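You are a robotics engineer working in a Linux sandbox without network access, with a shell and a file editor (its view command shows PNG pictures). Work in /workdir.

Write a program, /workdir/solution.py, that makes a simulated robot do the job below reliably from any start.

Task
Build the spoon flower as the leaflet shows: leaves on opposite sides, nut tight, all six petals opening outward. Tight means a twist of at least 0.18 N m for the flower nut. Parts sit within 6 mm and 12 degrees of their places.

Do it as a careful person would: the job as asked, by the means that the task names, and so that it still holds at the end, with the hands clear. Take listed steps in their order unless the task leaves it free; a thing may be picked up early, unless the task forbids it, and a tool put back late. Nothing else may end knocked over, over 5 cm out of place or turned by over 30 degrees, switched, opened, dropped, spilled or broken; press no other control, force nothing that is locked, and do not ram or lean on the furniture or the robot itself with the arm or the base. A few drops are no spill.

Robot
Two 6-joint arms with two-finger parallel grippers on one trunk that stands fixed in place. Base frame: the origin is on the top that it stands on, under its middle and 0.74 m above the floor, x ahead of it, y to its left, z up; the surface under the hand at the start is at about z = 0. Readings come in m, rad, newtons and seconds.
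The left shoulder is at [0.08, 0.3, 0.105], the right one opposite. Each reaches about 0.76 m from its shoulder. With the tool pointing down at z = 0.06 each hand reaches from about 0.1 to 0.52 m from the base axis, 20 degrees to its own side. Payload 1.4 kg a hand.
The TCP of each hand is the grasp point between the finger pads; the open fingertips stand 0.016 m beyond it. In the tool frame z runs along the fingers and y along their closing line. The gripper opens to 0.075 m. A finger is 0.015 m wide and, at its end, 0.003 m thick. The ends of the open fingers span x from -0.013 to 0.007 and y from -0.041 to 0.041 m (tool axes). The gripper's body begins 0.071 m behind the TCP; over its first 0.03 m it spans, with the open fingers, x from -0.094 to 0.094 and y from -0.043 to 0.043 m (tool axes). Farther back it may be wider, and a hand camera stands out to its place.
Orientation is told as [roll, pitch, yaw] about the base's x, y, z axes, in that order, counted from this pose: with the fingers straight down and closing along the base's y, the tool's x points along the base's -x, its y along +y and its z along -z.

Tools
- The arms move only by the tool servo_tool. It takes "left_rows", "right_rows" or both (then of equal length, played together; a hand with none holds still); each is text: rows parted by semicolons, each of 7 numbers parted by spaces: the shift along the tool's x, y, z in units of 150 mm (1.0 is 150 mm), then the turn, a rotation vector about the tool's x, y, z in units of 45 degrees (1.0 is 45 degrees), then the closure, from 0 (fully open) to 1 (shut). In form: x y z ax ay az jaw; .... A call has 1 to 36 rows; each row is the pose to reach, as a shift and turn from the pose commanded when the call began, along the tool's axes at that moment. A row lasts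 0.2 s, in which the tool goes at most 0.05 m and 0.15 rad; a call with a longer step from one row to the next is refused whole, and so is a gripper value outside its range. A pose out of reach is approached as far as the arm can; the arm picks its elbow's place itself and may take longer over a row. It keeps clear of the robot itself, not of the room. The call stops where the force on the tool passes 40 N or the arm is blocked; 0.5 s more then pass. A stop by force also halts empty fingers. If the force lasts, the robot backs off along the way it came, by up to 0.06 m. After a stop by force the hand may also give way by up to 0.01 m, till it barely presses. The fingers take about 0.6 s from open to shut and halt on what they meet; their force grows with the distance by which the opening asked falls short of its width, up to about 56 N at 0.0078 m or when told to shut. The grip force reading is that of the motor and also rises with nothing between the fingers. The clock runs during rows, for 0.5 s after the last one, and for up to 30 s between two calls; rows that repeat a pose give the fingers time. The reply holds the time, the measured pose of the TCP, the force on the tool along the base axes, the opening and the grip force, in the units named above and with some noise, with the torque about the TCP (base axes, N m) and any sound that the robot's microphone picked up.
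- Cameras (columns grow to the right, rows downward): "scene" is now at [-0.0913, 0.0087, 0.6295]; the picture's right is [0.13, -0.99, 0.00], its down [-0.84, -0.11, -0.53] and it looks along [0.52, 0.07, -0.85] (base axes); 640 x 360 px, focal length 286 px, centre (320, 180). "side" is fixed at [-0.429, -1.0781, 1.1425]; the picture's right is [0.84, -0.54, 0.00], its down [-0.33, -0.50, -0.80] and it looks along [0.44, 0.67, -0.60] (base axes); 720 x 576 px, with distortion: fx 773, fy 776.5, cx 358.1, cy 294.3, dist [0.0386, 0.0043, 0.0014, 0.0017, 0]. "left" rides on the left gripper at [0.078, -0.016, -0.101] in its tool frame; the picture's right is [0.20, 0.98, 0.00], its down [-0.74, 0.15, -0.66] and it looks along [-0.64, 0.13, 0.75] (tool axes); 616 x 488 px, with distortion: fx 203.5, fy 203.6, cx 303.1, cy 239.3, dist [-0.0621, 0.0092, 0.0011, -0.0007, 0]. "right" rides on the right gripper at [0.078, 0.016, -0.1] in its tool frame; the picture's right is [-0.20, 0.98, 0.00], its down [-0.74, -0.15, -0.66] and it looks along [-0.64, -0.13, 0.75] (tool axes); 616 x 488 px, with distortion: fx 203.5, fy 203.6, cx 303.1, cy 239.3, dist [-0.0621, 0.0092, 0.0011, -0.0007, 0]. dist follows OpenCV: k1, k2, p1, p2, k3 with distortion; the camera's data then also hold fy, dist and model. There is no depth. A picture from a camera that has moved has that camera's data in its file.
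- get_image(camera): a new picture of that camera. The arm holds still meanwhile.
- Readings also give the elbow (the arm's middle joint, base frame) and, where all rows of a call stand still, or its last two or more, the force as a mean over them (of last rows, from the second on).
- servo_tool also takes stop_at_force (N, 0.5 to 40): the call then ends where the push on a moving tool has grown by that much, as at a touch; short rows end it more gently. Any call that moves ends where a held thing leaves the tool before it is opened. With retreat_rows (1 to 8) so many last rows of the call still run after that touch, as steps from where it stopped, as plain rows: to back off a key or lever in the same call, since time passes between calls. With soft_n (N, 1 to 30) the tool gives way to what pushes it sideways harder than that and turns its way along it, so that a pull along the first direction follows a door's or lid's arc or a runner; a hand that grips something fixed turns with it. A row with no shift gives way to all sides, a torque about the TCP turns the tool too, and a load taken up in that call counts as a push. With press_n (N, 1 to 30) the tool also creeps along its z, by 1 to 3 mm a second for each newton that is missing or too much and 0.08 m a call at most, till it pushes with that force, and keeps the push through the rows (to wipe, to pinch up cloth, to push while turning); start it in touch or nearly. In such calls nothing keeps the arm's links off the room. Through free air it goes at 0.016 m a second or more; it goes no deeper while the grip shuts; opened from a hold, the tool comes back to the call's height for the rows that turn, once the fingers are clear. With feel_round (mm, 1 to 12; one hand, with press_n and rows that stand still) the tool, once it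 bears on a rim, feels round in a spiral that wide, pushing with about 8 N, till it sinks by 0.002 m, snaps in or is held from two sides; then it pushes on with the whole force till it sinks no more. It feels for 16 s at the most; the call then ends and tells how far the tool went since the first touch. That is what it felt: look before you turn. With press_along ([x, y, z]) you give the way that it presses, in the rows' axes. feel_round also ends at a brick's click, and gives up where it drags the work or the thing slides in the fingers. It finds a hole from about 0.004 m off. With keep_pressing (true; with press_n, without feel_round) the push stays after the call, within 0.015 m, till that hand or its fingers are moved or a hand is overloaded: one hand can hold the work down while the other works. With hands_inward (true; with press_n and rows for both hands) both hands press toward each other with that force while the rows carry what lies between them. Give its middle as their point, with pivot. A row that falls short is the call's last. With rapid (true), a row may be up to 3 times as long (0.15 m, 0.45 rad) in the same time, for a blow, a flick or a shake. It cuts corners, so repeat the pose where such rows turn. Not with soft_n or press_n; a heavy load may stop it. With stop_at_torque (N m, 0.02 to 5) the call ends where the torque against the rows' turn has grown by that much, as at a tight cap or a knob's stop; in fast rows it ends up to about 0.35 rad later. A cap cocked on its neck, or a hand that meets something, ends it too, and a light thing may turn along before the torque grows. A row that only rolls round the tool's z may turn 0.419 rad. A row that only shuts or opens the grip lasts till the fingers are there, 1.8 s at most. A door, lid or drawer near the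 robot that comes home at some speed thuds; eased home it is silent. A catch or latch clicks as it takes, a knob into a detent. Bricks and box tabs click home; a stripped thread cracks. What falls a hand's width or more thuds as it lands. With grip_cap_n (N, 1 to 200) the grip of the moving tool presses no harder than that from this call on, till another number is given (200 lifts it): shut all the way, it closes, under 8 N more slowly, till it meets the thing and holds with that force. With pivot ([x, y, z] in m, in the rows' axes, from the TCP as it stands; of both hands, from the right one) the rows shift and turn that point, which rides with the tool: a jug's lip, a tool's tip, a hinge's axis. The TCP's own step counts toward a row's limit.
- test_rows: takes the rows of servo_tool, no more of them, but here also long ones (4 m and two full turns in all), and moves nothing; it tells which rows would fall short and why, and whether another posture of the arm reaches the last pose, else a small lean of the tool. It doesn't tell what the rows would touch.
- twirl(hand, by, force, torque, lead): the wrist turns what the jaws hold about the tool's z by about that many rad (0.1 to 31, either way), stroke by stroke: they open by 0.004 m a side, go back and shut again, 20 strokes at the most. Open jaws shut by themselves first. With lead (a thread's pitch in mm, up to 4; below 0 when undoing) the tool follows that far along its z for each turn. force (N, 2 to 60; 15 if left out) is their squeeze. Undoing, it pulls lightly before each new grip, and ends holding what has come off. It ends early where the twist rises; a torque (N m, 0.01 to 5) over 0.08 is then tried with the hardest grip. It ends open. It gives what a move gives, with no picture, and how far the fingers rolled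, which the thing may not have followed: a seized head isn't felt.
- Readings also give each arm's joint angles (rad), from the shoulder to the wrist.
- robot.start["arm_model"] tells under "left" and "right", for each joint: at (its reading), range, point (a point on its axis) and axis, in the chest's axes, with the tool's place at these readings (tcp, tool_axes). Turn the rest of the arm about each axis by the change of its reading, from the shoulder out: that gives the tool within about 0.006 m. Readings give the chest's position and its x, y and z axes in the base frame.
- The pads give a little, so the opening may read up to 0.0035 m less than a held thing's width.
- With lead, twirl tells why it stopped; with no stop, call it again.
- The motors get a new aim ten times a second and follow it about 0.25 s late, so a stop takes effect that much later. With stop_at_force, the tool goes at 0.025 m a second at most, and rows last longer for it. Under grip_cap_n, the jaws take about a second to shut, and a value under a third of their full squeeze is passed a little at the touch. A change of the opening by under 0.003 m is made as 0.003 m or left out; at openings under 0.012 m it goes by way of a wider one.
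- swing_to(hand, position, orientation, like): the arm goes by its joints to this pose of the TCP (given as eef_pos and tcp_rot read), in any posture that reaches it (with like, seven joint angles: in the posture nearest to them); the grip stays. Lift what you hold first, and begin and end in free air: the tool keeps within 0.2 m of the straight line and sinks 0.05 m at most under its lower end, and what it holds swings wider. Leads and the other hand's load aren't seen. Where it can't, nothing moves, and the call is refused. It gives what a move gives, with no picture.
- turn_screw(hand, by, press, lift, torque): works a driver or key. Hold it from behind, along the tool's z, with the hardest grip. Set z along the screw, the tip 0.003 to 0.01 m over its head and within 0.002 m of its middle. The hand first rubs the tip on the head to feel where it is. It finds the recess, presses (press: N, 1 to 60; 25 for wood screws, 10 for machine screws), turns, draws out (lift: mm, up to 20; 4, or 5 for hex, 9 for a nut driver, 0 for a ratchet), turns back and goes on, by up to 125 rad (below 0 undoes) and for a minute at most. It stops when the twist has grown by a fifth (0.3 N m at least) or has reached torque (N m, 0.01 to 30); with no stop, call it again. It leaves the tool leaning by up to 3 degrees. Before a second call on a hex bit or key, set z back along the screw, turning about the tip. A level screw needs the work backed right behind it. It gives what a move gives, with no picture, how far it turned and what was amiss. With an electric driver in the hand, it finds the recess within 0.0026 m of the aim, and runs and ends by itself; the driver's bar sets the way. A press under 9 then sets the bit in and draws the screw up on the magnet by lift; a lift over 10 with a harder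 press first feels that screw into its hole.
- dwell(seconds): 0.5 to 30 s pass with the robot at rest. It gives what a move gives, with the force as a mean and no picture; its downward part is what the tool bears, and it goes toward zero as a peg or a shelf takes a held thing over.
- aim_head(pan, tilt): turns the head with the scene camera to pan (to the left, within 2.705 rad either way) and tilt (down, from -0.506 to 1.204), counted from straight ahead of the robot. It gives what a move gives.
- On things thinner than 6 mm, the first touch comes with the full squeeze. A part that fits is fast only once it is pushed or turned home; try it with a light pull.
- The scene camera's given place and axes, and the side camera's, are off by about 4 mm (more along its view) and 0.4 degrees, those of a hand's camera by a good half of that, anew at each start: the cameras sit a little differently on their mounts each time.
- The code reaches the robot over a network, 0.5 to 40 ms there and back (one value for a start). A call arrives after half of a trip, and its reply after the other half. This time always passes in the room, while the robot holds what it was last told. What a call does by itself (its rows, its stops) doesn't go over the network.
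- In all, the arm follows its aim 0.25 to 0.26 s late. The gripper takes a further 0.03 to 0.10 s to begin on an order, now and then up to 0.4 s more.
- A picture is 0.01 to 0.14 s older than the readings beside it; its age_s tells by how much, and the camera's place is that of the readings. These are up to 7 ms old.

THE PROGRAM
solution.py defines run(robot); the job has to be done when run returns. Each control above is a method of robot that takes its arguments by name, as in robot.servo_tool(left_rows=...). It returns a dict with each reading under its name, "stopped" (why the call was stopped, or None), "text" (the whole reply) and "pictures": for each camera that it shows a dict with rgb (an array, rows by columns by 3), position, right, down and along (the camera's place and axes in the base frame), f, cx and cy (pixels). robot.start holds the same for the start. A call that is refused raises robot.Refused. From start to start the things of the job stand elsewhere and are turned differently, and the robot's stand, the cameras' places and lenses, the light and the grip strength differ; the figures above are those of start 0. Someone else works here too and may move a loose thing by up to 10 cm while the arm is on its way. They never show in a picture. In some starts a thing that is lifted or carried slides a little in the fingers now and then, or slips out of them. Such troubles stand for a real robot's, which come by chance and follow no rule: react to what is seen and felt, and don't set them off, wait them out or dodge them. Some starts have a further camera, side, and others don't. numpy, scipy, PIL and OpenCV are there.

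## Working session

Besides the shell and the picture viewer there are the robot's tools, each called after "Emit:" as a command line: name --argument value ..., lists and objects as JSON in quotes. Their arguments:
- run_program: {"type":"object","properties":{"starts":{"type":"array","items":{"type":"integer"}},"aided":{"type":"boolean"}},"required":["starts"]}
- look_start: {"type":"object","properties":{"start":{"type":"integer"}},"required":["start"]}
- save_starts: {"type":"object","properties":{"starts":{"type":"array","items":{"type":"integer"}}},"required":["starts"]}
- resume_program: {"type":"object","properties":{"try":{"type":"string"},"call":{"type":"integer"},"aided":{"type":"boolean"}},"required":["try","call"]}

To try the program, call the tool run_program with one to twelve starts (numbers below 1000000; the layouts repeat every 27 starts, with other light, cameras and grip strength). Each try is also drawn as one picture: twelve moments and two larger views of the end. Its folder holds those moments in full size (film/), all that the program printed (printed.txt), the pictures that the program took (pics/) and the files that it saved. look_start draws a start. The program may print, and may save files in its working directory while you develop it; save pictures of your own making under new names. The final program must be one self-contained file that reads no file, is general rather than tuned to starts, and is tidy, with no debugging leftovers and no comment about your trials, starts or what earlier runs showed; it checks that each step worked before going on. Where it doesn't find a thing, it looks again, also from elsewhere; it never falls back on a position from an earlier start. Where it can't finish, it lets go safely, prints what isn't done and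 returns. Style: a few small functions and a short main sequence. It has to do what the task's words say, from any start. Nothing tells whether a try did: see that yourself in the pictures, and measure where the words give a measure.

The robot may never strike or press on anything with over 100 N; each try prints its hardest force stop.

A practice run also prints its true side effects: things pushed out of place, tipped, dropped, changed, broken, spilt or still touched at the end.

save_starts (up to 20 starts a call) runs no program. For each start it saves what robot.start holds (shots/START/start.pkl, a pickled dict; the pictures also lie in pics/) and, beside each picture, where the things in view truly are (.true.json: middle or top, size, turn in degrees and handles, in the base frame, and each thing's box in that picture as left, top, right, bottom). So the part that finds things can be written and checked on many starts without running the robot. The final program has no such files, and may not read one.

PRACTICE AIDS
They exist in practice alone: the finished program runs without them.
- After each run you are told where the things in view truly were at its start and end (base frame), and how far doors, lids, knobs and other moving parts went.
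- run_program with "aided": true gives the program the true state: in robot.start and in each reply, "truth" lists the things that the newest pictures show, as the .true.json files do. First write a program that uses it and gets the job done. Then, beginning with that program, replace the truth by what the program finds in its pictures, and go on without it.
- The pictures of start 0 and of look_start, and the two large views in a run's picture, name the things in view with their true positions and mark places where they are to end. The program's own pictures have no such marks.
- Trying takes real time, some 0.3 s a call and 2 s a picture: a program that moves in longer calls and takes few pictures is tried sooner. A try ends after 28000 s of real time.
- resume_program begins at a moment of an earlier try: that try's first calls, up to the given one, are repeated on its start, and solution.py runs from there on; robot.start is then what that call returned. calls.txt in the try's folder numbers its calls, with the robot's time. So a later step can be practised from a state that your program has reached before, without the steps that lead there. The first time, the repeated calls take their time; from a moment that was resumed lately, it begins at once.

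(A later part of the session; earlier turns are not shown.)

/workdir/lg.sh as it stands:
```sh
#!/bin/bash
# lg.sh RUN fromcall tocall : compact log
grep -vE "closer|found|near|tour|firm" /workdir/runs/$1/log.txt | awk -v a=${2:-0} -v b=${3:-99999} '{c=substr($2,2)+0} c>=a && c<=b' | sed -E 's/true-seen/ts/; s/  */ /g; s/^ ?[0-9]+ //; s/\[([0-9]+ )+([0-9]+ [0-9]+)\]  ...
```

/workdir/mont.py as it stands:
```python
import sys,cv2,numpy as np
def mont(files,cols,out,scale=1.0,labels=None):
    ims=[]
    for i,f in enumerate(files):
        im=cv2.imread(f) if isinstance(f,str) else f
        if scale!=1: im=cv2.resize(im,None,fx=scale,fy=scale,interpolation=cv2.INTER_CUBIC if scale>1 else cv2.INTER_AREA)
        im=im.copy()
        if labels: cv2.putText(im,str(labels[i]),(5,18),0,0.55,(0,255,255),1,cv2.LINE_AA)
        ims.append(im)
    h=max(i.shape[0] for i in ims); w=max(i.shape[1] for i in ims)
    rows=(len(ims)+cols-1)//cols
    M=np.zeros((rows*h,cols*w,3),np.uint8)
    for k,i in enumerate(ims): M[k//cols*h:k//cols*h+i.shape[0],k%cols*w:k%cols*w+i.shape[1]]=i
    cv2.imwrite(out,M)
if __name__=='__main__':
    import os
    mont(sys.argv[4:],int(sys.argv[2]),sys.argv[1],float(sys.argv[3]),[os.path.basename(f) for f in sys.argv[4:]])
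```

```bash
cd /workdir; cat dev2.py | head -220
```

```text
"""dev harness, appended to the program for aided runs"""
import sys,pickle,os,time,traceback; sys.path.insert(0,'/workdir')
np.set_printoptions(precision=2,suppress=True,linewidth=200)
NAME={'stem sleeve':'sleeve','spoon leaf':'leaf','petal holder':'holder','centre disc':'disc','flower nut':'nut','spoon petal':'petal','flower stand':'stand','stem parts board':'stem board','petal board':'petal board'}
REC=[];TRUTH={};T0=time.time();LOG=open('log.txt','w',buffering=1); NCALL=[0]; WORLD=[]; LAST={}; U6=np.array([MM]*3+[DEG]*3); FITS=[]
def log(*a): print(f'{time.time()-T0:5.0f} c{NCALL[0]} v{len(REC)}',*a,file=LOG)
LIMIT=5200
class Stop(BaseException): pass
class Spy:
    def __init__(s,r): s.r=r
    def __getattr__(s,k):
        f=getattr(s.r,k)
        if not callable(f) or k=='Refused': return f
        def g(**a):
            NCALL[0]+=1
            if time.time()-T0>LIMIT: raise Stop()
            r=f(**a); LAST[k]=r
            if k=='get_image':
                s.truth=r.get('truth',[])
                for t in s.truth: TRUTH[t['name'],tuple(t['centre'])]=dict(t,n=len(REC))
            elif r.get('stopped') or any('out of reach' in key for key in r):
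                log('STOP',k,r.get('stopped'),{key:r[key] for key in r if 'reach' in key or 'force' in key or 'torque' in key},[x.q/DEG for x in WORLD[0].arms] if WORLD else '')
                pickle.dump((a,{key:r[key] for key in r if key!='pictures'},[x.command for x in WORLD[0].arms] if WORLD else None),open(f'stop{NCALL[0]}.pkl','wb'))
            return r
        return g
_init=View.__init__
def _hook(s,p,a,b):
    _init(s,p,a,b); s.n=len(REC); REC.append(1)
    pickle.dump((dict(p,rgb=cv2.imencode('.png',p['rgb'])[1]),a and (a.side,a.play.copy(),a.gap),b,a and a.errors,WORLD and state(WORLD[0],False)),open(f'view{s.n}.pkl','wb'))
View.__init__=_hook
_winit=World.__init__
def _whook(s,robot): _winit(s,Spy(robot)); WORLD[:]=[s]
World.__init__=_whook
def safe(f,*a,**k):
    try: f and f(*a,**k)
    except Exception as e: log('hook error',repr(e),traceback.extract_tb(e.__traceback__)[-1].lineno)
def around(name,before=None,after=None):
    g=globals()[name]
    def h(*a,**k):
        t=time.time(); safe(before,*a,**k)
        try: r=g(*a,**k)
        except Failed as e:
            if not hasattr(e,'told'): e.told=1; safe(dump,f'fail{NCALL[0]}'); log('FAILED in',name,e,[f.name for f in traceback.extract_tb(e.__traceback__)][1:],fits(),np.array(LAST.get('lag',[])))
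            raise
        safe(after,r,time.time()-t,*a,**k); return r
    globals()[name]=h
def after(name,f): around(name,None,f)
def state(w,full=True): return dict(errors=[a.errors for a in w.arms],end=w.end,clutter=w.clutter if full else None,parts=[(p.kind,p.T,p.score,p.arm and p.arm.side,p.hold,p.width) for p in w.parts],built=dict(w.built),tight=w.tight,truth=list(TRUTH.values()) if full else getattr(w.robot,'truth',None) if 'truth' in w.robot.__dict__ else None,views=len(REC),q=[a.q for a in w.arms],gap=[a.gap for a in w.arms],play=[a.play for a in w.arms],jaw=[a.jaw for a in w.arms],bias=[a.bias for a in w.arms],call=NCALL[0])
def dump(name): pickle.dump(state(WORLD[0]),open(f'{name}.pkl','wb'))
def restore(robot,file,AT=0):
    S=pickle.load(open(file,'rb')); w=World(robot); w.end=S['end']; w.clutter=S['clutter']; w.tight=S['tight']; w.parts=[]
    for a,e,j,b,p in zip(w.arms,S['errors'],S['jaw'],S['bias'],S['play']): a.errors,a.jaw,a.bias,a.play=e,j,b,p
    for k,T,s,side,hold,width in S['parts']:
        p=Part(k,T,s); p.arm,p.hold,p.width=side and getattr(w,side),hold,width; w.parts.append(p)
    w.stand=w.parts[0]
    for k,T in S['built'].items(): w.record(k,w.stand.T@T)
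    NCALL[0]+=AT or S['call']; return w
def tr(kind,p):
    T=[t for t in TRUTH.values() if NAME.get(t['name'])==kind]; new=[t for t in T if t['n']>=len(REC)-1 and norm(p-t['centre'])<0.03]
    return min(new or T,key=lambda t:norm(p-t['centre']),default=dict(centre=[0,0,0],yaw=0,tilt=0))
def offset(w): return (apply(w.stand.T,[0,0,0.0945])[0]-tr('stand',w.stand.T[:3,3])['centre'])
def versus(kind,T):
    m=apply(T,SHAPES[kind].points); m=apply(T,SHAPES[kind].middle)[0]; t=tr(kind,m)
    return f"true-seen {(t['centre']-m+offset(WORLD[0]))/MM} yaw {t['yaw']}/{heading(T[:3,0])/DEG:.0f} tilt {t['tilt']}/{np.arccos(T[2,2].clip(-1,1))/DEG:.1f}"
def report(w):
    off=np.mean([(p.middle-tr(p.kind,p.middle)['centre'])*[1,1,0] for p in w.parts[:3]],0); out=[]
    for p in w.parts[3:]:
        t=tr(p.kind,p.middle); out.append(f"{p.kind[:2]}{p.score*100:.0f}/{norm(p.middle-off-t['centre'])/MM:.0f}/{np.arccos(p.T[2,2].clip(-1,1))/DEG-t['tilt']:.0f}")
    return f"stand {w.stand.T[:3,3]/MM} yaw {heading(w.stand.T[:3,0])/DEG:.0f} "+' '.join(out)
def fits(n=8):
    s=' '.join(f'{x*100:.0f}' for x in FITS[-n:]); FITS.clear(); return '['+s+']'
def tilt(T): return round(float(np.arccos(-T[2,2].clip(-1,1))/DEG))
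after('fit',lambda r,*a,**k:FITS.append(r[1].mean()))
after('look_closer',lambda r,t,w,p,*a:log('   closer',' '.join(f'{v.n}{v.arm.side[0]}{norm(v.eye-p):.2f}' for v in r),round(t)))
after('find_fixtures',lambda r,t,*a:log('   fixtures',round(t)))
after('find_parts',lambda r,t,w,v,k,*a:log('   found',k,len(a[0]),np.array([p.score for p in w.loose(k)]),round(t)))
after('survey',lambda r,t,w:(log('SURVEY',report(w),round(t)),dump(f'survey{len(w.built)}')))
around('mount',lambda w,s:(dump(f'mount{s}'),log('MOUNT',s,STEPS[s][0])),lambda r,t,*a:log('  mounted',round(t)))
around('tighten',lambda w:(dump('tighten'),log('TIGHTEN')),lambda r,t,*a:log('  tight',round(t)))
around('take',lambda w,a,p,c:log('  take',a.side,p.kind,p.middle/MM,'tilt',tilt(p.T@c.poses[0]),'rel',tilt(c.poses[0]),'merit',round(c.best/MM,1)))
def _before_close(w,a,p,pose,width): FITS.clear(); LAST['T']=p.T
around('close_on',_before_close,lambda r,t,w,a,p,pose,width:log('   closed',fits(),'gap',round(a.gap/MM,1),'moved',untwist(inv(LAST['T'])@a.pose@p.hold)/U6,'miss',(p.hold@pose)[:3,3]/MM))
around('put',lambda w,a,place:log('  put',a.side,place[:3,3]/MM))
around('hand_over',lambda *a:(dump(f'over{len(WORLD[0].built)}'),log('  hand over')))
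after('meeting',lambda r,t,*a:log('   meeting',round(r[0]/MM),r[1][:3,3]/MM,'rel',tilt(r[2]),r[3],round(t)))
after('better_place',lambda r,t,*a:log('  better place',r[0].side,round(t)))
around('enter',lambda w,p,seat:(dump(f'enter{len(w.built)}'),LAST.update(seat=seat),log('  enter',w.left.q/DEG)))
def _before_measure(w,p,posts): FITS.clear(); LAST['hold']=p.hold
around('measure',_before_measure,lambda T,t,w,p,posts:log('   measure',fits(),'off',untwist(inv(rim_of(w,p.kind,LAST['seat']))@T)/U6,'hold',(untwist(inv(PAD)@p.hold@inv(LAST['hold'])@PAD)/U6).round(1),versus(p.kind,T)))
around('lower',lambda *a:LAST.pop('lag',0),lambda r,t,w,p,seat:log('  lowered',untwist(inv(seat)@w.left.pose@p.hold)/U6,np.array(LAST.pop('lag',[]))))
around('confirm',lambda *a:FITS.clear(),lambda r,t,w,s,seat:log('  confirm',s,r,fits(),untwist(inv(seat)@w.stand.T@w.built[s])/U6 if r else '',versus(STEPS[s][0],seat)))
around('inspect',lambda w,p:(FITS.clear(),LAST.update(hold=p.hold)),lambda r,t,w,p:log('  inspect',fits(9),'hold',(untwist(inv(PAD)@p.hold@inv(LAST['hold'])@PAD)/U6).round(1),versus(p.kind,w.left.pose@p.hold),round(t)))
def _put_after(r,t,w,a,place): pass
for _n in 'put_away','free_hands','review','fetch': around(_n)
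_glide,_press=Arm.glide,Arm.press
def _ghook(s,start,end,*a,**k):
    _glide(s,start,end,*a,**k)
    if sys._getframe(1).f_code.co_name in('lower',): LAST.setdefault('lag',[]).append(round((s.pose-end)[2,3]/MM,1))
def _phook(s,T,point,force):
    _press(s,T,point,force); log('     press',force,((s.pose-T)[:3,3]/MM).round(1))
Arm.glide,Arm.press=_ghook,_phook
def add_missing(w,kind,file):
    """dev: add parts that the survey missed from the truth"""
    S=pickle.load(open(file,'rb')); st=[t for t in S['truth'] if t['name']=='flower stand'][0]; off=(w.stand.T[:3,3]-st['centre'])*[1,1,0]+[0,0,1.5*MM]; known=[apply(T,SHAPES[k].middle)[0] for k,T,*_ in S['parts'] if k==kind]
    for t in S['truth']:
        if NAME.get(t['name'])==kind and all(norm(k-t['centre'])>0.015 for k in known):
            known.append(np.array(t['centre'])); w.parts.append(Part(kind,shift(*(t['centre']+off))@turn('z',t['yaw']*DEG)@turn('y',t['tilt']*DEG)@shift(*-SHAPES[kind].middle))); log('added',t['centre'])
            w.clutter=w.clutter[cKDTree(apply(w.parts[-1].T,SHAPES[kind].skin)[:,:2]).query(w.clutter[:,:2])[0]>0.015]
_send=Arm.send
def _shook(s,path,**k):
    _send(s,path,**k)
    if sys._getframe(1).f_code.co_name=='firm_stroke': LAST.setdefault('j6',[]).append(f"{abs(path[-1][5]-s.q[5])/DEG:.1f}/{s.reply[s.side+'_wrist_torque'][2]*100:.0f}")
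Arm.send=_shook
after('firm_stroke',lambda r,t,a,p,f:log('   firm',f,round(r,3),' '.join(LAST.pop('j6',[]))))
def _exam(r,t,votes,kind,place,earlier=(),rounds=1):
    if rounds>1: log('     near',kind,round(r.score,2),'err',round(norm(r.middle-tr(kind,r.middle)['centre'])/MM))
after('examine',_exam)
after('tour',lambda r,t,*a:log('   tour',len(r),round(t)))
around('bring')
```

View /workdir/runs/060_start136/film.png

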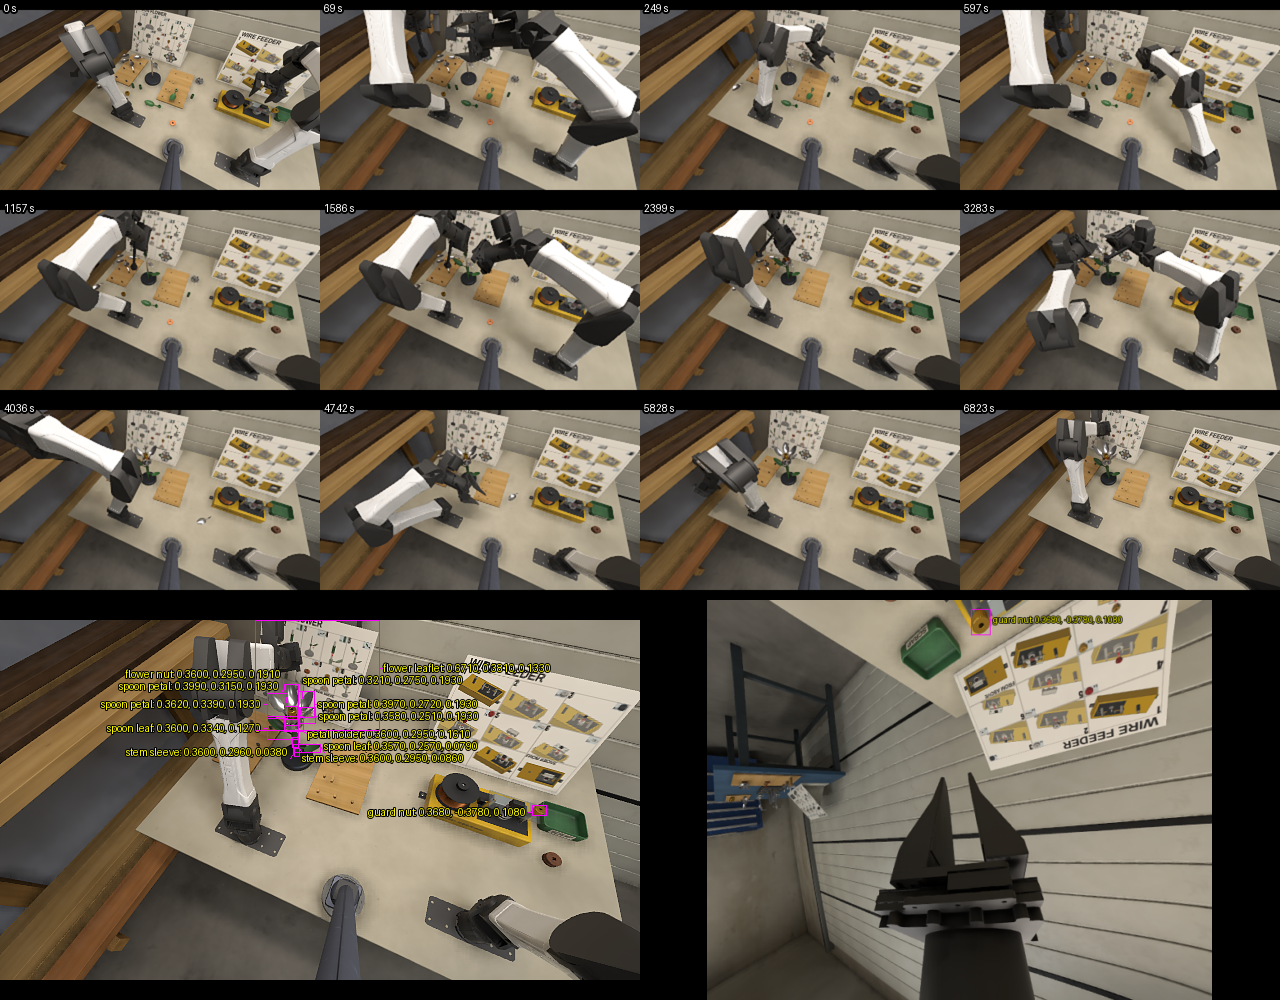

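```bash
cd /workdir; cat t51.py t52.py show.py t48.py
```

```text
"""truth of a kind over views: t51.py RUN kind first last"""
from show import *
f=folder_of(sys.argv[1]); seen=set()
for n in range(int(sys.argv[3]),int(sys.argv[4])+1):
    S=pickle.load(open(f'{f}/view{n}.pkl','rb'))[4]
    for t in S['truth'] or []:
        if NAME.get(t['name'])==sys.argv[2]:
            k=(tuple(np.round(np.array(t['centre'])*1e3).astype(int).tolist()),t['yaw'],t['tilt'])
            if k not in seen: seen.add(k); print(n,k)
"""fine distance between the hands at recorded views: t52.py RUN first last"""
from show import *
np.set_printoptions(precision=1,suppress=True,linewidth=200)
def surf(arm):
    P=np.vstack([s.skin(3*MM) for s in hand_solids(round(arm.gap,3))]); return apply(arm.pose,P)
f=folder_of(sys.argv[1])
for n in range(int(sys.argv[2]),int(sys.argv[3])+1):
    S=pickle.load(open(f'{f}/view{n}.pkl','rb'))[4]; w=restore(S); l,r=w.arms
    (hl,ll),(hr,lr)=body(l,l.q,l.gap),body(r,r.q,r.gap); p=w.held(l)
    d=norm(hl[:,None,:3]-hr[None,:,:3],axis=-1)-hl[:,None,3]-hr[None,:,3]; i,j=np.unravel_index(d.argmin(),d.shape)
    print(n,'coarse %.0f fine %.0f (%d,%d) solid %.0f'%(apart(hl[COARSE],hr[COARSE])/MM,d.min()/MM,i,j,cKDTree(surf(l)).query(surf(r))[0].min()/MM),'links %.0f %.0f %.0f'%(apart(hl,lr)/MM,apart(ll,hr)/MM,apart(ll,lr)/MM),'load %.0f'%(apart(carry(l.pose,p.load()),hr)/MM if p else 0),'ql',l.q/DEG,'qr',r.q/DEG)
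"""overlay the world's belief on recorded views: show.py RUN first last [half] [cols]; each view is drawn with the state recorded at the following view"""
from data import *
from viz import crop
from mont import mont
import sys
def load_view(folder,n):
    p,a,b,e,S=pickle.load(open(f'{folder}/view{n}.pkl','rb')); w=restore(S); arm=a and getattr(w,a[0])
    v=View(dict(p,rgb=cv2.imdecode(p['rgb'],1)),arm,b); v.n=n
    for q in w.parts:
        if q.arm: q.T=q.arm.pose@q.hold
    return w,v
def folder_of(r): return glob.glob(f'/workdir/runs/{r}')[0]
if __name__=='__main__':
    f=folder_of(sys.argv[1]); half=float(sys.argv[4]) if len(sys.argv)>4 else 0.03; I=[];L=[]
    for n in range(int(sys.argv[2]),int(sys.argv[3])+1):
        w,v=load_view(f,n); held=[p for p in w.parts if p.arm]
        c=held[0].middle if held and held[0].kind!='petal' else apply(held[0].T,[0,0,0.02])[0] if held else apply(w.stand.T,[0,0,0.17])[0]
        I.append(crop(v,c,half,300,[(apply(p.T,outline(p.shape,p.T,v)[0]),(0,0,255) if p.arm else (0,255,0)) for p in w.parts if p.arm or p is w.stand])); L.append(f'{n} {v.arm.side} {norm(v.eye-c):.2f}')
    mont(I,int(sys.argv[5]) if len(sys.argv)>5 else 4,'/workdir/v/a.png',1,L)
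"""top view of dumps: t48.py FILE..."""
from show import *
def top(w,k=900):
    im=np.full((int(.75*k),int(1.3*k),3),255,np.uint8); px=lambda P:np.c_[(w.end+0.1-P[:,1])*k,(0.72-P[:,0])*k].astype(int)
    for P in w.clutter[np.argsort(w.clutter[:,2])]:
        cv2.circle(im,tuple(px(P[None])[0].tolist()),2,(int(220-P[2]*700),)*3,-1)
    for p in w.parts:
        for q in px(apply(p.T,p.shape.skin[::3])): cv2.circle(im,tuple(q.tolist()),1,dict(leaf=(0,160,0),sleeve=(0,160,0),petal=(200,0,0),stand=(0,0,0),nut=(0,200,200),disc=(0,100,255),holder=(200,0,200)).get(p.kind,(150,200,230)),-1)
    for y in .3,-.3: a,b=px(np.array([[.013,y-.113],[.107,y+.113]])); cv2.rectangle(im,tuple(a.tolist()),tuple(b.tolist()),0)
    cv2.circle(im,tuple(px(np.zeros((1,2)))[0].tolist()),int(.057*k),0); cv2.line(im,(int(.1*k),0),(int(.1*k),2000),(0,0,255))
    return im
if __name__=='__main__': mont([top(restore(pickle.load(open(f,'rb'))),700) for f in sys.argv[1:]],2,'/workdir/v/a.png',1,[f.split('/')[-2] for f in sys.argv[1:]])
```

```bash
cd /workdir; cat t61.py; OMP_NUM_THREADS=1 timeout 200 python3 t51.py 060_start136 petal 0 460 | awk '{print}' | tail -32; W=200 ./lg.sh 060_start136 1960 2000
```

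```text
from show import *
np.set_printoptions(precision=1,suppress=True,linewidth=200)
f=folder_of(sys.argv[1]); I=[];L=[]
for n in map(int,sys.argv[2:]):
    w,v=load_view(f,n); print(n,v.arm.side,'ql',w.left.q/DEG,'qr',w.right.q/DEG,'gaps',w.left.gap/MM,w.right.gap/MM,'L',w.left.pose[:3,3]/MM,w.left.pose[:3,2],'R',w.right.pose[:3,3]/MM)
    p=pickle.load(open(f'{f}/view{n}.pkl','rb'))[0]; I.append(cv2.imdecode(p['rgb'],1)); L.append(f'{n} {v.arm.side}')
cv2.imwrite('v/a.png',np.vstack([np.hstack([i[...,::-1] for i in I[k:k+2]]) for k in range(0,len(I),2)]))
196 ((397, 272, 193), -32.0, 4)
196 ((362, 339, 193), 88.0, 4)
196 ((321, 275, 193), -152.0, 4)
199 ((493, 482, 11), 126.0, 48)
240 ((398, 272, 193), -32.0, 4)
242 ((214, -117, 8), 134.0, 130)
283 ((307, -82, 135), -145.0, 75)
284 ((241, -128, 102), 147.0, 51)
286 ((242, -128, 102), 147.0, 51)
288 ((358, 254, 218), -93.0, 1)
289 ((358, 254, 217), -93.0, 1)
291 ((358, 253, 213), -93.0, 1)
293 ((357, 254, 212), -93.0, 1)
294 ((357, 253, 205), -94.0, 1)
297 ((358, 251, 193), -92.0, 4)
300 ((344, -24, 3), 152.0, 58)
341 ((247, -35, 3), -101.0, 58)
342 ((211, -40, 78), -58.0, 51)
343 ((212, -40, 78), -58.0, 51)
345 ((212, -40, 79), -58.0, 51)
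346 ((398, 314, 219), 27.0, 0)
347 ((398, 314, 218), 27.0, 0)
349 ((398, 313, 212), 27.0, 0)
352 ((397, 312, 212), 27.0, 0)
355 ((397, 313, 213), 27.0, 0)
357 ((397, 313, 212), 27.0, 0)
358 ((397, 312, 211), 27.0, 0)
361 ((397, 313, 207), 27.0, 0)
367 ((397, 314, 207), 27.0, 0)
370 ((397, 313, 203), 27.0, 1)
373 ((399, 315, 193), 28.0, 4)
376 ((604, 412, -737), 126.0, 58)
c1963 v375 mounted 200
c1963 v375 MOUNT 13 petal
c1963 v375 better place left 1
c1963 v375 take left petal [464.07 605.66 -1.11] tilt 3 rel 42 merit -15.7
c1982 v376 FAILED in close_on the petal is not in the left hand as it should be ['close_on', 'check_hold'] [75 75] []
```

```bash
cd /workdir; OMP_NUM_THREADS=1 timeout 200 python3 t61.py 060_start136 375 299; sed -n '1975,1984p' runs/060_start136/calls.txt | cut -c1-260; OMP_NUM_THREADS=1 timeout 200 python3 t51.py 060_start136 petal 0 60 | head -12; cat t57.py t58.py
```

```text
375 left ql [ 30.4  54.3  41.7  82.6  -1.3 107.6] qr [-25.2 -20.2  74.9  80.    0.1   0. ] gaps 51.2 20.299999999999997 L [470.8 594.6  52.9] [ 0.  0. -1.] R [ 268.  -401.4  346.1]
299 left ql [ 28.   40.5  64.8  72.8 -33.3 -76.8] qr [ 57.5  33.7 100.6 -66.3 -35.5 -82.9] gaps 51.49999999999999 17.7 L [416.8 555.   61.7] [-0.2  0.5 -0.8] R [325.9 236.4 278.5]
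1975 5410.8 s servo_tool
1976 5413.8 s servo_tool
1977 5416.9 s servo_tool
1978 5419.8 s servo_tool
1979 5422.7 s servo_tool
1980 5425.2 s servo_tool
1981 5428.2 s servo_tool
1982 5430.3 s servo_tool
1983 5437.9 s servo_tool
1984 5441.2 s servo_tool
0 ((401, 487, 13), 44.0, 58)
0 ((493, 481, 11), 122.0, 48)
0 ((174, 569, 3), 161.0, 58)
0 ((409, 567, 11), -66.0, 50)
0 ((482, 332, 3), 60.0, 58)
0 ((468, 604, 0), -64.0, 41)
from t40 import *
w=restore(sys.argv[1])
for p in w.parts[3:]:
    print(p.kind,(p.middle/MM).round(),'ease',round(ease(w,p)/MM,1) if ease(w,p)>-1 else None); why(w,p)
from t40 import *
def comps2(sp,q,gap):
    hand, links = body(sp.arm, q, gap)
    fingers, bulk = np.split(hand, [2 * len(FINGER_BALLS)], -2)
    whole=np.concatenate([carry(sp.arm.true(q),guarded_balls(sp.arm.side,gap)),links],-2)
    return np.stack([sp.free(bulk)-8*MM, sp.free(links)-8*MM, guard_room(sp.arm.side,q,gap)-6*MM, apart(links[..., 5:, :], TRUNK)-8*MM, off_boxes(whole,sp.boxes)-8*MM, sp.free(fingers),(slack(q)/DEG-2)*.4*MM],-1)
w=restore(sys.argv[1]); print(w.end,w.stand.T[:3,3])
for p in w.parts[3:]:
    print(p.kind,(p.middle/MM).round(),np.arccos(p.T[2,2])/DEG,heading(p.T[:3,2])/DEG,p.score,ease(w,p)/MM)
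    if ease(w,p)>-0.01: continue
    for arm in w.arms[:1]:
        sp=w.space(arm,[p],alone=True)
        for ch in grasps(p.kind)+grasps(p.kind,'other')+grasps(p.kind,'odd'):
            P=p.T@ch.poses; C=np.min([comps2(sp,arm.joints(shift(z=l)@P),ch.width+SPARE) for l in (0,LIFT/3,LIFT)],0)
            for i in np.argsort(-C.min(1))[:2]:
                print('   ',arm.side,ch.width,'bulk links guard linkT inside fing slack',(C[i]/MM).clip(-99,99).round(),'tilt',round(np.arccos(-P[i,2,2])/DEG),'q',(arm.joints(P[i])/DEG).round())
```

View /workdir/v/a.png

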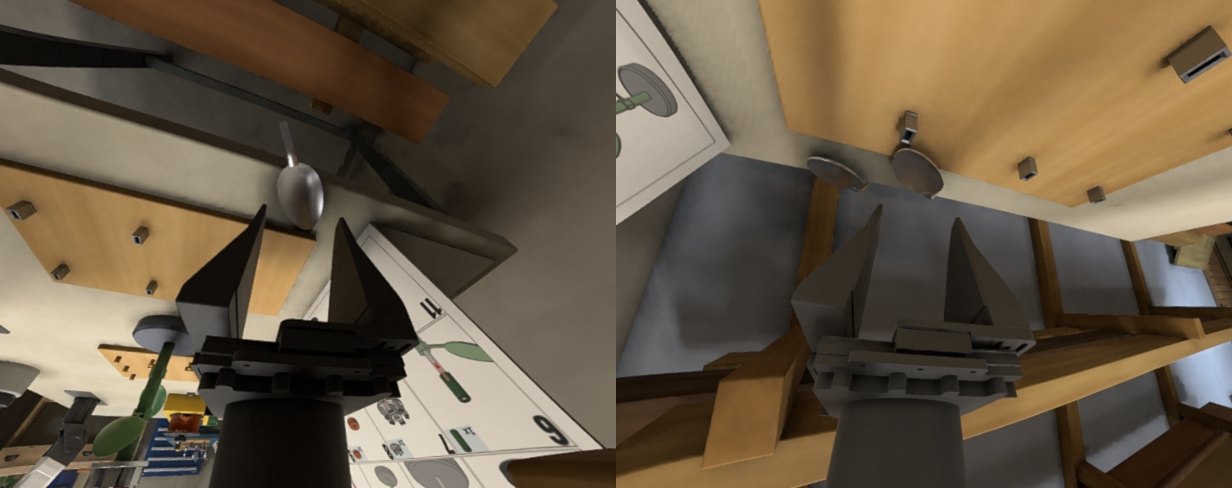

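```bash
cd /workdir; OMP_NUM_THREADS=1 timeout 300 python3 t58.py runs/060_start136/survey0.pkl 2>&1 | cut -c1-200 | head -50; cat src/f_room.py
```

```text
0.61 [0.36 0.3  0.  ]
holder [480.   2.   9.] 5.7905745997743736e-06 -78.29669563781556 0.5387623448045665 4.0
petal [398. 488.  13.] 58.00003056412499 43.88516600575995 0.8054047830948527 3.8630680769914263
petal [406. 569.  10.] 50.692649358521116 -44.38197645261606 0.7065382458805661 -4.261795269654965
petal [491. 483.  10.] 48.47874228803375 123.44990892072595 0.6992657638237064 1.8304681484552954
petal [170. 570.   3.] 58.000143887446114 160.4615220764078 0.6787008952061726 2.3766207239620223
petal [480. 333.   2.] 58.00004187376228 60.590400719031535 0.6597632423334341 3.6567663362636247
leaf [291. 113.  25.] 13.519693186457596 -179.46738938075555 0.8081347686615433 2.7035020928696665
leaf [181. 203.  11.] 19.999996445506614 96.18681006619136 0.747822413659189 2.3337523980932033
sleeve [254. 330.  18.] 1.2074182697257333e-06 -155.237696439966 0.7980809666134895 3.5500000000000003
sleeve [241. 379.  18.] 2.091309789151873e-06 -60.345097494127614 0.7978207563718277 3.5500000000000003
sleeve [332.   8.  18.] 0.0 35.75968643022367 0.7524751322139861 3.5500000000000003
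disc [128.  51.   4.] 3.91248236030638e-06 18.303821490326484 0.8136742128945686 2.136987606720847
nut [177. 379.  13.] 1.2576871163780067e-05 -167.34740779514087 0.7901594806884493 4.0
petal [465. 606.  -1.] 41.253687910753236 -54.10649489833503 0.5108662562982912 -11.220016646747052
    left 0.036000000000000004 bulk links guard linkT inside fing slack [ 9. -5. 99. 99. -1. -5. -8.] tilt 10 q [ 27.  74.  14.  98. -10.  81.]
    left 0.036000000000000004 bulk links guard linkT inside fing slack [14. 16. 99. 99.  1. -4. -8.] tilt 3 q [30. 73. 14. 98. -2. 83.]
    left 0.007 bulk links guard linkT inside fing slack [-33. -34.  99.  99.  99. -10. -23.] tilt 80 q [ 14.  55.  84.  45. -81. 173.]
    left 0.007 bulk links guard linkT inside fing slack [-34. -24.  99.  99.  99. -11. -14.] tilt 80 q [  15.   47.  105.   -4.  -79. -152.]
    left 0.006 bulk links guard linkT inside fing slack [-14.  13.  99.  99. -11.   2.  -8.] tilt 41 q [ 31.  76.  14.  95. -43. -96.]
    left 0.006 bulk links guard linkT inside fing slack [-14.  10.  99.  99.  -8.   0.  -8.] tilt 41 q [ 30.  75.  14.  97. -43. -97.]
    left 0.0055 bulk links guard linkT inside fing slack [16. 34. 99. 99. -2.  6. -1.] tilt 84 q [  60.   67.   77.    9.   82. -101.]
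    left 0.0055 bulk links guard linkT inside fing slack [25. 99. 99. 99.  2.  2. -2.] tilt 27 q [  40.   32.   96.   28.  -12. -122.]
    left 0.037 bulk links guard linkT inside fing slack [40. 98. 99. 99.  3. -2.  8.] tilt 12 q [32. 46. 65. 60.  3. 93.]
    left 0.037 bulk links guard linkT inside fing slack [-2. -1. 99. 99.  9. -1.  2.] tilt 25 q [ 22.  59.  49.  73. -27.  87.]
    left 0.0395 bulk links guard linkT inside fing slack [11. 31. 99. 99.  7. -3.  6.] tilt 26 q [ 23.  45.  74.  51. -25. 102.]
    left 0.0395 bulk links guard linkT inside fing slack [39. 41. 99. 99. -3.  1.  3.] tilt 4 q [ 30.  51.  55.  71.  -1. 108.]
    left 0.043000000000000003 bulk links guard linkT inside fing slack [10. 44. 99. 99. -4. -2. -1.] tilt 26 q [ 23.  42.  80.  48. -25. 118.]
    left 0.043000000000000003 bulk links guard linkT inside fing slack [-3. 40. 99. 99.  4. -4. -1.] tilt 32 q [ 22.  41.  85.  41. -30. 117.]
    left 0.047 bulk links guard linkT inside fing slack [-1. 99. 99. 99. -1. -3. 22.] tilt 41 q [ 31.  33.  94.  19. -23. -46.]
    left 0.047 bulk links guard linkT inside fing slack [63. 99. 99. 99. -4. -6. -6.] tilt 18 q [ 36.  38.  80.  51.  11. 132.]
    left 0.052000000000000005 bulk links guard linkT inside fing slack [ 3. 99. 99. 99.  6. -2. 26.] tilt 44 q [ 34.  29. 102.   7. -13. -34.]
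    left 0.052000000000000005 bulk links guard linkT inside fing slack [-4. 99. 99. 99. 17. -4. 25.] tilt 50 q [ 34.  27. 110.  -4. -11. -37.]
# ---------------------------------------------------------------- keeping clear of things

def chain(p, q, radius, n):
    """Balls (x, y, z, radius) along a line, from millimetres."""
    return np.c_[np.linspace(p, q, n), np.full(n, radius)] * MM


def finger_balls():
    balls = []
    for z in (14.5, 10, 4, -3, -12, -24, -40, -58):
        radius, back = 1.5 + (16 - z) * 0.116, -8.5 - (16 - z) * 0.89
        balls.append(chain((6.5 - radius, radius, z), (back + radius, radius, z), radius, 5))
    return np.vstack(balls)


FINGER_BALLS = finger_balls()
HAND_BALLS = np.vstack([chain((-16, y, -90), (-86, y, -90), 25, 4) for y in (-25, 0, 25)]
                       + [chain((-44, 0, -125), (-44, 0, -170), 35, 2), chain((0, 0, -130), (70, 0, -130), 14, 4)])
LENS_BALL = np.array([[92, 20, -120, 24]]) * MM
COARSE = np.r_[0:2 * len(FINGER_BALLS):7, -len(HAND_BALLS) - 1:0]     # enough of the hand's balls to keep other links off
LINK_BALLS = {1: chain((0, 0, 60), (0, 0, 264), 42, 5), 2: np.r_[chain((0, -18, 0), (0, 18, 0), 45, 2),
              chain((-60, 0, 50), (-60, 0, 245), 38, 5)],
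              3: np.r_[chain((0, 0, 37), (0, 0, 74), 45, 2), chain((-40, 0, 74), (-70, 0, 74), 31, 2)]}
TRUNK = np.vstack([chain((0, 0, 0), (0, 0, 30), 57, 2), chain((0, 0, 80), (-120, 0, 450), 26, 12),
                   chain((75, -300, 105), (75, 300, 105), 48, 2)])
POSTS = np.vstack([chain((60, y, 20), (60, y, 105), 45, 3) for y in (-300, 300)])
# The robot's own guard against collisions takes some pieces to be larger than they are.
KNUCKLES = chain((-84, 28, -49), (11, 28, -49), 2, 4)
UPPER_ARM = chain((0, 0, 0), (0, 0, 264), 43, 9)
BERTH = np.outer(np.repeat([15, 38, 8], [5, 7, 4]), [0, 0, 0, MM])      # added to the links, between the arms
FEET = np.array([[(13, y - 113, -58), (107, y + 113, 58)] for y in (-300, 300)]) * MM


def carry(T, balls):
    centres = apply(T, balls[:, :3])
    return np.concatenate([centres, np.broadcast_to(balls[:, 3:], centres.shape[:-1] + (1,))], -1)


def hand_balls(side, gap):
    finger = FINGER_BALLS + [0, gap / 2, 0, 0]
    return np.vstack([finger, finger * [1, -1, 1, 1], HAND_BALLS, LENS_BALL * [1, 1 if side == "right" else -1, 1, 1]])


def guarded_balls(side, gap):
    """The hand as the guard takes it."""
    knuckles = KNUCKLES + [0, gap / 2, 0, 0]
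    return np.r_[knuckles, knuckles * [1, -1, 1, 1], hand_balls(side, gap)[COARSE]]


def body(arm, q, gap):
    """Balls that cover the hand, and others that cover the arm."""
    hand = arm.true(q)
    F = frames(arm.side, backward(arm.side, hand))
    links = np.concatenate([carry(F[j], balls) for j, balls in LINK_BALLS.items()], -2)
    return carry(hand, hand_balls(arm.side, gap)), links


def apart(balls, others):
    """The least distance between two sets of balls."""
    a, b = np.float32(balls[..., :, None, :]), np.float32(others[..., None, :, :])
    return (np.sqrt(sum((a[..., k] - b[..., k]) ** 2 for k in range(3))) - a[..., 3] - b[..., 3]).min((-1, -2))


def off_boxes(balls, boxes):
    """The least distance of the balls from the boxes, each given by two corners."""
    beyond = np.maximum(boxes[:, 0] - balls[..., None, :3], balls[..., None, :3] - boxes[:, 1]).clip(0)
    return (np.sqrt(np.einsum("...k,...k", beyond, beyond).min(-1)) - balls[..., 3]).min(-1)


def guard_room(side, q, gap):
    """How far the hand is from where the guard would stop it at the trunk, the feet or its own upper arm."""
    F = frames(side, q)
    hand = carry(F[-1], guarded_balls(side, gap))
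    trunk = apart(hand, TRUNK)
    hand[..., -1, 3] -= 10 * MM
    return np.min([trunk, apart(hand, carry(F[1], UPPER_ARM)), off_boxes(hand, FEET)], 0)


class Space:
    """The free space of one arm beside the other one at those joint angles, the points of things, barred boxes and the bench."""

    def __init__(self, arm, q, points, boxes, bench_end):
        self.arm, self.boxes, self.end, other = arm, np.array(boxes), bench_end, arm.other
        self.tree = cKDTree(points, balanced_tree=False, compact_nodes=False)
        hand, links = carry(other.true(q), guarded_balls(other.side, other.gap)), body(other, q, other.gap)[1]
        self.other, self.guarded = np.r_[hand, links], np.r_[hand, links + BERTH]

    def free(self, balls):
        """How far the balls are from the things and from the bench."""
        distance = self.tree.query(balls[..., :3], distance_upper_bound=balls[..., 3].max(initial=0) + 0.04)[0]
        return (np.minimum(distance, np.maximum(balls[..., 2], balls[..., 1] - self.end)) - balls[..., 3]).min(-1)

    def clearance(self, q, gap, load=None):
        """The room left at these joint angles. All but the fingers want 8 mm more, and at a pinch do with less."""
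        hand, links = body(self.arm, q, gap)
        fingers, bulk = np.split(hand, [2 * len(FINGER_BALLS)], -2)
        hand = carry(self.arm.true(q), guarded_balls(self.arm.side, gap))
        whole, wide = (np.concatenate([hand, rest], -2) for rest in (links, links + BERTH))
        room = [self.free(bulk), self.free(links), guard_room(self.arm.side, q, gap) + 2 * MM, apart(links[..., 5:, :], TRUNK),
                apart(wide, self.guarded) - 2 * MM, off_boxes(whole, self.boxes)]
        room = np.min(room, 0) - 8 * MM
        room = np.minimum(np.maximum(room, np.minimum(0.4 * room, room + 4 * MM)), self.free(fingers))
        if load is not None:
            load = carry(self.arm.true(q), load)
            few = load[..., ::5, :]
            room = np.min([room, self.free(load), off_boxes(few, np.r_[FEET, self.boxes]), apart(few, np.r_[TRUNK, self.other])], 0)
        return room

    def advance(self, a, b, gap, load, ends, margin):
        """How far the straight way between joint angles stays clear by the margin, or near its ends by what they have."""
        q = np.linspace(a, b, 2 + int(abs(b - a).max() / 0.04))
        tips = forward(self.arm.side, q)[:, :3, 3]
        need = np.min([np.minimum(room - MM + 12 * margin * norm(tips - tip, axis=1), margin) for tip, room in ends], 0)
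        for at in range(0, len(q), 12):
            some = q[at:at + 12]
            tight = np.flatnonzero((self.clearance(some, gap, load) < need[at:at + 12]) | (slack(some) < min(0, slack(a)) - 0.005))
            if len(tight):
                return q[max(0, at + tight[0] - 2)]
        return b

    def route(self, start, goal, gap, load=None):
        """Joint angles that lead to the goal: two trees of free ways grow, mostly upward, till they meet."""
        side, pair = self.arm.side, np.array([start, goal])
        ends = list(zip(forward(side, pair)[:, :3, 3], self.clearance(pair, gap, load)))
        for margin in (15 * MM, 8 * MM, 2 * MM) if ends[1][1] > -8 * MM and slack(goal) > 0 else ():
            advance = functools.partial(self.advance, gap=gap, load=load, ends=ends, margin=margin)
            trees, new = [[[start]], [[goal]]], [start]
            for attempt in range(200):
                grown, facing = trees[attempt % 2], trees[1 - attempt % 2]
                if attempt:
                    way = grown[RNG.integers(len(grown)) * RNG.integers(2)]
                    raised = shift(*RNG.normal(0, 0.02 + attempt * 5e-4, 2), RNG.uniform(0.02, 0.2)) @ forward(side, way[-1])
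                    aim = np.clip(backward(side, raised) + RNG.normal(0, attempt * 3e-3, 6), LOW + 0.1, HIGH - 0.1)
                    new = way + [advance(way[-1], aim)]
                    if norm(new[-1] - way[-1]) < 0.05:
                        continue
                    grown.append(new)
                rest = min(facing, key=lambda way: norm(way[-1] - new[-1]))
                end = advance(rest[-1], new[-1])
                if end is new[-1]:
                    way = (new + rest[::-1])[::1 - 2 * (attempt % 2)]
                    for i in range(len(way)):
                        far = next((k for k in range(len(way) - 1, i + 1, -1) if advance(way[i], way[k]) is way[k]), i + 1)
                        del way[i + 1:far]
                    return way[1:]
                if norm(end - rest[-1]) > 0.05:
                    facing.append(rest + [end])
        raise Blocked(f"no free way for the {side} arm")
```

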